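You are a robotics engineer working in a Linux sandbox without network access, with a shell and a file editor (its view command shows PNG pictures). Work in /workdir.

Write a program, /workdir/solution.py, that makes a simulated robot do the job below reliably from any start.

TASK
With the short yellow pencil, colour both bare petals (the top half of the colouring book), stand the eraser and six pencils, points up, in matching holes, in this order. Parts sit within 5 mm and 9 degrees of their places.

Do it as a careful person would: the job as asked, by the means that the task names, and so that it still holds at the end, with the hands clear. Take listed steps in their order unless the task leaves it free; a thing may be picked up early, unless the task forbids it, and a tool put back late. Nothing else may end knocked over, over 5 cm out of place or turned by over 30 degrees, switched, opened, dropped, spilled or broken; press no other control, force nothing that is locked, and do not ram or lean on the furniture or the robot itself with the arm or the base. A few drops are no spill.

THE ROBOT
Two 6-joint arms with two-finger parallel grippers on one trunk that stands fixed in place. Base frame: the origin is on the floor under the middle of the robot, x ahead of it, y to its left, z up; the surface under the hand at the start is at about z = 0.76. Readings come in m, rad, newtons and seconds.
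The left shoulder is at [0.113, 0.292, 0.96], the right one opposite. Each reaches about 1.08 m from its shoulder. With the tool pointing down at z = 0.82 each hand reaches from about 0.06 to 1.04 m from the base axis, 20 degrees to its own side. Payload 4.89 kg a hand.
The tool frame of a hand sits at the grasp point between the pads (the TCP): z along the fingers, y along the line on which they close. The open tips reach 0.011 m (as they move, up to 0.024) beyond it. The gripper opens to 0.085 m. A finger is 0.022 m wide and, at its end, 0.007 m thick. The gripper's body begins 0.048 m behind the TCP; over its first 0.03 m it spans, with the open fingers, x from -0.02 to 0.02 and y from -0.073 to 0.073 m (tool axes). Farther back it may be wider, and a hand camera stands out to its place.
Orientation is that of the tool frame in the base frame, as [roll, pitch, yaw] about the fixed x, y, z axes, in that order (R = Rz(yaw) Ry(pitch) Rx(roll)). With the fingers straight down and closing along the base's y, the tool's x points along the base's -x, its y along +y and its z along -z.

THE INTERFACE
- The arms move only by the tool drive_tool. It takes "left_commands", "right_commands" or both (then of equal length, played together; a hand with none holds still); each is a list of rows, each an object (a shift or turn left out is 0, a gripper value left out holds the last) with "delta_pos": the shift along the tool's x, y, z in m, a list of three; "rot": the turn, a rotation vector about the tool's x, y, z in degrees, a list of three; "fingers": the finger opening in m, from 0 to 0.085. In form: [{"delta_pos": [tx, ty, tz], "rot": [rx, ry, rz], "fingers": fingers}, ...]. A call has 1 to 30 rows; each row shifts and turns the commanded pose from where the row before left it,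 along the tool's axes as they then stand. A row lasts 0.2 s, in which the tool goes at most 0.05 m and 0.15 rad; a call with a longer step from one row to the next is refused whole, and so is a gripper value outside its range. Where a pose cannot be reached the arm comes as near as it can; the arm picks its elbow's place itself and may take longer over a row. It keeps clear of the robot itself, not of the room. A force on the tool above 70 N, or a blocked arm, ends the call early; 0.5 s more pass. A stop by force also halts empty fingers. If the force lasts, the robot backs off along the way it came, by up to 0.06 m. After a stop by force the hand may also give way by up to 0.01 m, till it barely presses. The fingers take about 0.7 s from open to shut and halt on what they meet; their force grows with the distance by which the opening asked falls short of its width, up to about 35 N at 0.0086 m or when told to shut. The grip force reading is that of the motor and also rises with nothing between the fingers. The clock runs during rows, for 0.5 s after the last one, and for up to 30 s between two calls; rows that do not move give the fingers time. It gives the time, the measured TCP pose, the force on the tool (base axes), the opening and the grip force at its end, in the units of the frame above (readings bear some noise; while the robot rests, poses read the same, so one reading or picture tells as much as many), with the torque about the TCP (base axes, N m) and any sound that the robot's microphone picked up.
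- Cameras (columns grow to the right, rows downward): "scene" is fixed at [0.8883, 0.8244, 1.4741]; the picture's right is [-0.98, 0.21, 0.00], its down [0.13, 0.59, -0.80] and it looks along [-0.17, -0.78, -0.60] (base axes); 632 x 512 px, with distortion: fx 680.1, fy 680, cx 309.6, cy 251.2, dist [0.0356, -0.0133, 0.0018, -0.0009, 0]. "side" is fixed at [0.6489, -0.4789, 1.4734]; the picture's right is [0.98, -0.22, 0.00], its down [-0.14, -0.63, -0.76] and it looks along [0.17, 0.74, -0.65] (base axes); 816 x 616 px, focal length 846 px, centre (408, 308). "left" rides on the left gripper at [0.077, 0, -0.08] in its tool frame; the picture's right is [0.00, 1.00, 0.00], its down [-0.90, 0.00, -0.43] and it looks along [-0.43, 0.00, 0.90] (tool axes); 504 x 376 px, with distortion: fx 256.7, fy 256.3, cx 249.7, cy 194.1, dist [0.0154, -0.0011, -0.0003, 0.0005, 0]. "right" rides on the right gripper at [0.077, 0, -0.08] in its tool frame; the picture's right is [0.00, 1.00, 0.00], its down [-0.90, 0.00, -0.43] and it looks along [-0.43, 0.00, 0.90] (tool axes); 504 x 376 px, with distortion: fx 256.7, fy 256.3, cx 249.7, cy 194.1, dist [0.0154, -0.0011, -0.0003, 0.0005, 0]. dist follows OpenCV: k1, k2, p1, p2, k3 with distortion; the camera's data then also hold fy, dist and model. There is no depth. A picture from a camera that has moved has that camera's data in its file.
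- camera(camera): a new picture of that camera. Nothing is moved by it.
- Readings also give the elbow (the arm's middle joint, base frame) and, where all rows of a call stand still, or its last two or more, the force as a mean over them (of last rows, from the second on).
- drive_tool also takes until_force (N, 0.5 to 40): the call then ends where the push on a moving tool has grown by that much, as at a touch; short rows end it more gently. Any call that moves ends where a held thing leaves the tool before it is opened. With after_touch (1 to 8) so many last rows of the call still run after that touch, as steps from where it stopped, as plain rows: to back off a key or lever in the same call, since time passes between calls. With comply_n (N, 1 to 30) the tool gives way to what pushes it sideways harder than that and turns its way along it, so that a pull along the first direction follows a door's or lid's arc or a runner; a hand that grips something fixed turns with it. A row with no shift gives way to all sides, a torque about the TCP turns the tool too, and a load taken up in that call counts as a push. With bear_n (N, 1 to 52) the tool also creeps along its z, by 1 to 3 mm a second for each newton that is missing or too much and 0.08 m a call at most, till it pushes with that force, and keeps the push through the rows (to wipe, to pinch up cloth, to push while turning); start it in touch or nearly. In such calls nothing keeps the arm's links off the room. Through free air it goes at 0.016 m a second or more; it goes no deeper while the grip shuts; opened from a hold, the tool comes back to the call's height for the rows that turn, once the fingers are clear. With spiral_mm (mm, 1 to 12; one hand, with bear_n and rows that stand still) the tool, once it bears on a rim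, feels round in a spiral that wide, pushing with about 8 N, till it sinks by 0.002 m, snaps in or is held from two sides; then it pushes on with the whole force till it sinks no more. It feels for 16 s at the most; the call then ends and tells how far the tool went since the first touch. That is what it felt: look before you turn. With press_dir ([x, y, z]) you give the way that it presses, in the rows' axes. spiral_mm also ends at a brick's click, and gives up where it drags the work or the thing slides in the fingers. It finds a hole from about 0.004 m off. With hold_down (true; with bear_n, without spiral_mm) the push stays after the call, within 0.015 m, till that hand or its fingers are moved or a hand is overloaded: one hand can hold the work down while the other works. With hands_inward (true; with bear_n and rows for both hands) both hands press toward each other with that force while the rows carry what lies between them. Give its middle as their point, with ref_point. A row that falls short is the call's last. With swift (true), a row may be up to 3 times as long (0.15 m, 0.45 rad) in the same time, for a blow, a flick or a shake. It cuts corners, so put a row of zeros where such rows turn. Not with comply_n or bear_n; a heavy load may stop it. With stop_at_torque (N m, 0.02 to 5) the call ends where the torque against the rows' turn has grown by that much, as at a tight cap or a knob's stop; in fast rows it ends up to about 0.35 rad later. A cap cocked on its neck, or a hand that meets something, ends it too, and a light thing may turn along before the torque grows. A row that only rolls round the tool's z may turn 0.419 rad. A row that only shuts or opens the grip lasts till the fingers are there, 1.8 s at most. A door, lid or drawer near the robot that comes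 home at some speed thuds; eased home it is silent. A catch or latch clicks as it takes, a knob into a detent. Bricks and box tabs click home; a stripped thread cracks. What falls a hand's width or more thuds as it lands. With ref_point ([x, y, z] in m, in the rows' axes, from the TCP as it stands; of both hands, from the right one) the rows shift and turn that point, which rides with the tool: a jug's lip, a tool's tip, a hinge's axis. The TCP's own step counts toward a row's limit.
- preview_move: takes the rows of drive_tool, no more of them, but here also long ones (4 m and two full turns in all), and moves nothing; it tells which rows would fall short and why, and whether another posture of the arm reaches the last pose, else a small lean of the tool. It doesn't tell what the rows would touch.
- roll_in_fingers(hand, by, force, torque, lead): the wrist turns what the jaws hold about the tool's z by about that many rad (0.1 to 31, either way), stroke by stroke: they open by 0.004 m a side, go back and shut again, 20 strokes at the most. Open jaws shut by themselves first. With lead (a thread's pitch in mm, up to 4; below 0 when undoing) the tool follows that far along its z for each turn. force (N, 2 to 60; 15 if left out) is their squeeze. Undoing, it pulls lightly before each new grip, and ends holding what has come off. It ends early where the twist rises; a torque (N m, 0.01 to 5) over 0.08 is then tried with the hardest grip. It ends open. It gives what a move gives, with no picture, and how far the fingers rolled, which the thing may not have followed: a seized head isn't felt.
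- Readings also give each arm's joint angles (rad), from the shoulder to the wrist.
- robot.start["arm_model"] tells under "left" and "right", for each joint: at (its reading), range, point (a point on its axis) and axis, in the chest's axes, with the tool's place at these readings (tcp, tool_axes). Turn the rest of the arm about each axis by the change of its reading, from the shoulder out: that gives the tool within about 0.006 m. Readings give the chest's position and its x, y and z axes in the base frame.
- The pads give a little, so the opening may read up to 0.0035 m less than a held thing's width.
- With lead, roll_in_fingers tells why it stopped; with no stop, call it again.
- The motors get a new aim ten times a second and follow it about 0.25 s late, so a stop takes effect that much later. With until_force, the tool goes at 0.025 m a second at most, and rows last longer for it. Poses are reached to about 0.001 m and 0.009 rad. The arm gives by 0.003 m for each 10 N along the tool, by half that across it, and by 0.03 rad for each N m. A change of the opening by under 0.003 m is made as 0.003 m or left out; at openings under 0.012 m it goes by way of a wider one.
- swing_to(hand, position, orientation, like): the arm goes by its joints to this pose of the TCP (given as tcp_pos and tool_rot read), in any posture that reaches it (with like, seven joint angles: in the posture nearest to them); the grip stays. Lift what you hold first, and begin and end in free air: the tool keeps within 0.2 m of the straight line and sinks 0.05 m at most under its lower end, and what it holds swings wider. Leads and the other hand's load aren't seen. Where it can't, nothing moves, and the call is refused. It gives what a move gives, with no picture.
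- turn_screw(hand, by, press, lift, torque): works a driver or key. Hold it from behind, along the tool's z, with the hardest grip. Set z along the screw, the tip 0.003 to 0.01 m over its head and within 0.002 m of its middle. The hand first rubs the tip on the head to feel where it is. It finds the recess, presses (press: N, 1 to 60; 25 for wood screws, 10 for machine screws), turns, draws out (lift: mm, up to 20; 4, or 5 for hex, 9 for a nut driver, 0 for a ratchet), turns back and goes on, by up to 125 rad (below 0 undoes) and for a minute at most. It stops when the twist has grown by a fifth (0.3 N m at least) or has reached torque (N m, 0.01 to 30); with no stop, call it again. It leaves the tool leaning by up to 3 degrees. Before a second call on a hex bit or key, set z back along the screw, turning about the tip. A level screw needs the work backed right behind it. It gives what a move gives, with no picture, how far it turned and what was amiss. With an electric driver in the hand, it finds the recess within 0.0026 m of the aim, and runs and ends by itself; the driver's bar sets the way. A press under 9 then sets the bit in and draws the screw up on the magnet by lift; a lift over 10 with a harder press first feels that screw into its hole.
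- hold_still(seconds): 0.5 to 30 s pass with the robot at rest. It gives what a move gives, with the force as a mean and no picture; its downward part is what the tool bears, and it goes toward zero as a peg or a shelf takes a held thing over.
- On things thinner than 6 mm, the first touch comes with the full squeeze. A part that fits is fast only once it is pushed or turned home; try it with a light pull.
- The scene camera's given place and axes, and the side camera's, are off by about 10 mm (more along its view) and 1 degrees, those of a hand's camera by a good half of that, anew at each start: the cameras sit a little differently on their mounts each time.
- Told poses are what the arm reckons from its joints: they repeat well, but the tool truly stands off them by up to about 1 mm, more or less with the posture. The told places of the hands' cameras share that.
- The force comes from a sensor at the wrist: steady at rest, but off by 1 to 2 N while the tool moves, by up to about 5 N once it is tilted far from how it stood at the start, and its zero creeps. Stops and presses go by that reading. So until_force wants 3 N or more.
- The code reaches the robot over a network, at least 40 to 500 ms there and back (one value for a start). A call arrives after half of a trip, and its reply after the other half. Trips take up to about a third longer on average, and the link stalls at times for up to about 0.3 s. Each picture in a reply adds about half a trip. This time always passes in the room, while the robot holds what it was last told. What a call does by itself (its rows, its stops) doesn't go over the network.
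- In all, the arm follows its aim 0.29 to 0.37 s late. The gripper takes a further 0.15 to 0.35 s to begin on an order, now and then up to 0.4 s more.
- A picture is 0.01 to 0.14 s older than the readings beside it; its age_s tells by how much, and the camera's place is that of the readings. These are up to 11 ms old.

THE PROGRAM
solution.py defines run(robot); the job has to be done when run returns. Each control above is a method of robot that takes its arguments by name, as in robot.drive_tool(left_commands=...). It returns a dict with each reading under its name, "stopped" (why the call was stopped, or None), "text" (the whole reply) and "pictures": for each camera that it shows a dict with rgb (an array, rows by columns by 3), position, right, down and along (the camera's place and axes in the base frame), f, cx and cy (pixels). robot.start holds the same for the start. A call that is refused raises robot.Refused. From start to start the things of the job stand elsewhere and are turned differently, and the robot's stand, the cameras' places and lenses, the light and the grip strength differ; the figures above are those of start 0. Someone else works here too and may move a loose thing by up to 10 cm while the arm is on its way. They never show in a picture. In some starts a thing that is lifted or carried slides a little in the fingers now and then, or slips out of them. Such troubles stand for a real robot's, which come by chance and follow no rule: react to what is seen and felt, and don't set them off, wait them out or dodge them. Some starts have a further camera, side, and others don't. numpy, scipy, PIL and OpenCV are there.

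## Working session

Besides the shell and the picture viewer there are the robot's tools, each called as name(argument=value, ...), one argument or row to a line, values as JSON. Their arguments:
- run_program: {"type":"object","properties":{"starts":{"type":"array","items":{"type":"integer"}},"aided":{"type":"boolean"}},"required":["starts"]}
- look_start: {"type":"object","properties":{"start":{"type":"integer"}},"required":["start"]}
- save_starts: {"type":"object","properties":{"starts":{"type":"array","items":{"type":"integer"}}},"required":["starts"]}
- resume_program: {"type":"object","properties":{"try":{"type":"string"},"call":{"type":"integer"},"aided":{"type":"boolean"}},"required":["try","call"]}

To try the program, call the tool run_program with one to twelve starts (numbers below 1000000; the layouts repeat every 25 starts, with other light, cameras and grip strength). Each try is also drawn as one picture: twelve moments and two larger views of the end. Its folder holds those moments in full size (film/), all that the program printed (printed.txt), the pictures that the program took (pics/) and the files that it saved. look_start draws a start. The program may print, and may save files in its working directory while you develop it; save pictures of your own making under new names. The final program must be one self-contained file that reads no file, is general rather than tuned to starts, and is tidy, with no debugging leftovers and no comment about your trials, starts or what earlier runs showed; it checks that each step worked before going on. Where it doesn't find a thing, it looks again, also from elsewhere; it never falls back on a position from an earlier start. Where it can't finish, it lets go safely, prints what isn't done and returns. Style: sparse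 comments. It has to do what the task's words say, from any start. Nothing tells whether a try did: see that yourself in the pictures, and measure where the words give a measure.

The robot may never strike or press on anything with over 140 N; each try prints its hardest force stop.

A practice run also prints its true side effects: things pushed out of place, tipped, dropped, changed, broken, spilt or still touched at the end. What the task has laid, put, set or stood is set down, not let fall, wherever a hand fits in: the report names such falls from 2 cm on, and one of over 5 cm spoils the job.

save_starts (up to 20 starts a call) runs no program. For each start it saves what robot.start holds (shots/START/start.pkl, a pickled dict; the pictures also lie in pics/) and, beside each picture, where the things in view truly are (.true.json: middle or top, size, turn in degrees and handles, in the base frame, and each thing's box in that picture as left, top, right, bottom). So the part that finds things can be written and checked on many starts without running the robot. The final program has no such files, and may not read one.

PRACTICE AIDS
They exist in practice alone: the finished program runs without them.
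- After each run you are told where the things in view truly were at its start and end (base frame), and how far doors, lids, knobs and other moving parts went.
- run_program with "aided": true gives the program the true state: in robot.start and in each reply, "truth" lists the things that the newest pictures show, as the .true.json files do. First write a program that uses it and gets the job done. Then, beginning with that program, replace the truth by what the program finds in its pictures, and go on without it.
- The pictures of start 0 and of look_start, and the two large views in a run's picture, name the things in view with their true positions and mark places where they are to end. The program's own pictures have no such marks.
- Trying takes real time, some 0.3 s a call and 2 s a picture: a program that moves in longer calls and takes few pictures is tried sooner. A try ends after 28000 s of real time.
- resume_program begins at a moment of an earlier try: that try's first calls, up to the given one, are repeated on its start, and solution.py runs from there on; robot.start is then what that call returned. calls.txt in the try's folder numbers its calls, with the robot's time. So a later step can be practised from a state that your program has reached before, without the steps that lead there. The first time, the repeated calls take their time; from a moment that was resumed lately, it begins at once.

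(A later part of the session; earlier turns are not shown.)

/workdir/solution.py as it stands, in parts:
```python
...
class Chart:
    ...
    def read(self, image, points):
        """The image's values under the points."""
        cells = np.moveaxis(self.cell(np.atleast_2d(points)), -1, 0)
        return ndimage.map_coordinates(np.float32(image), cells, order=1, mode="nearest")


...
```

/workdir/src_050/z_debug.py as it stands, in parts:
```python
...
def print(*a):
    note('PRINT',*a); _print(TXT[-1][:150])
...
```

View /workdir/v/a.png

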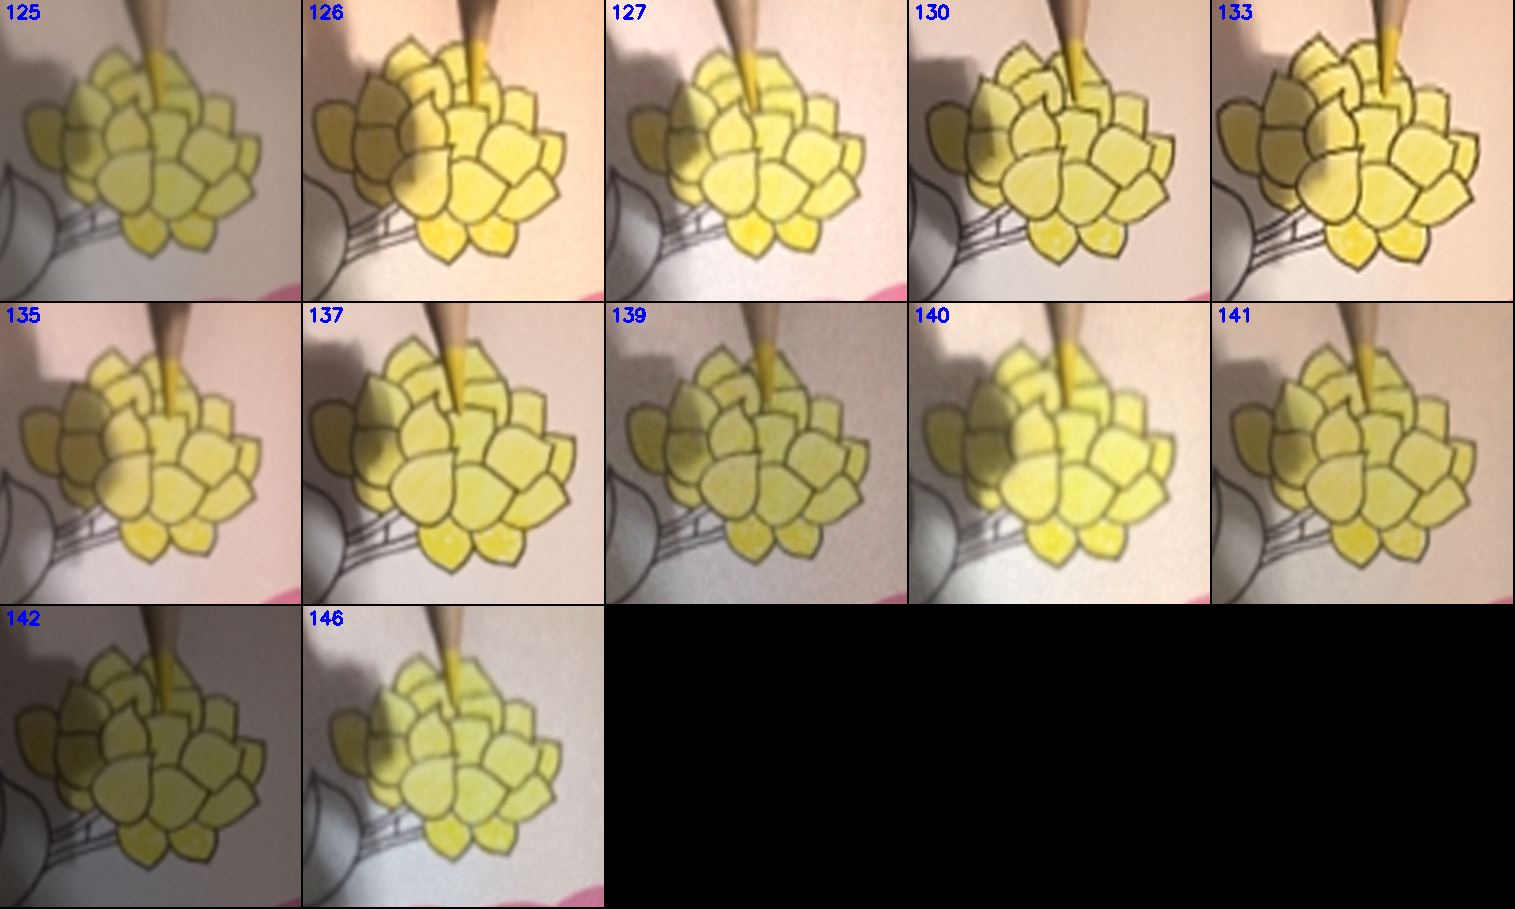

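View /workdir/v/b.png

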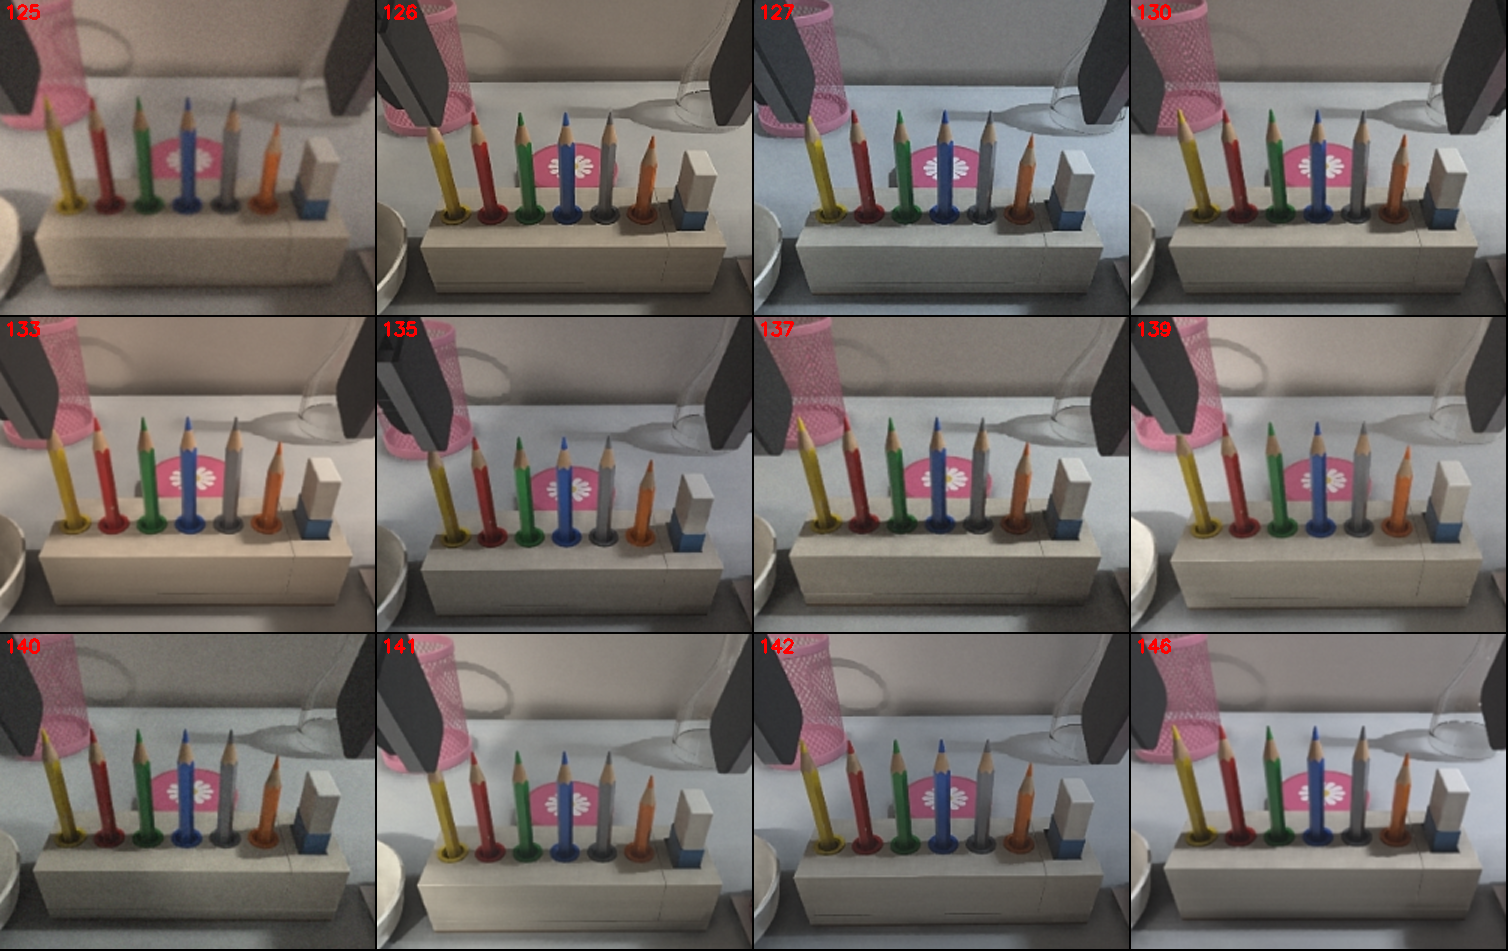

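```bash
cd /workdir && cmp solution.py final_v3.py && echo "identical to tested build" && python3 -c "import ast;ast.parse(open('solution.py').read());print('parses')" && wc -l solution.py && grep -nE "open\(|pickle|imread|imwrite|np\.load|np\.save|truth" solution.py; grep -nE "^(import|from) |^def run" solution.py
```

```text
identical to tested build
parses
1719 solution.py
2:import re
3:from collections import namedtuple
4:from functools import cache
5:from itertools import product
7:import cv2
8:import numpy as np
9:from scipy import ndimage
10:from scipy.optimize import least_squares, linear_sum_assignment
11:from scipy.spatial.transform import Rotation
1718:def run(robot):
```

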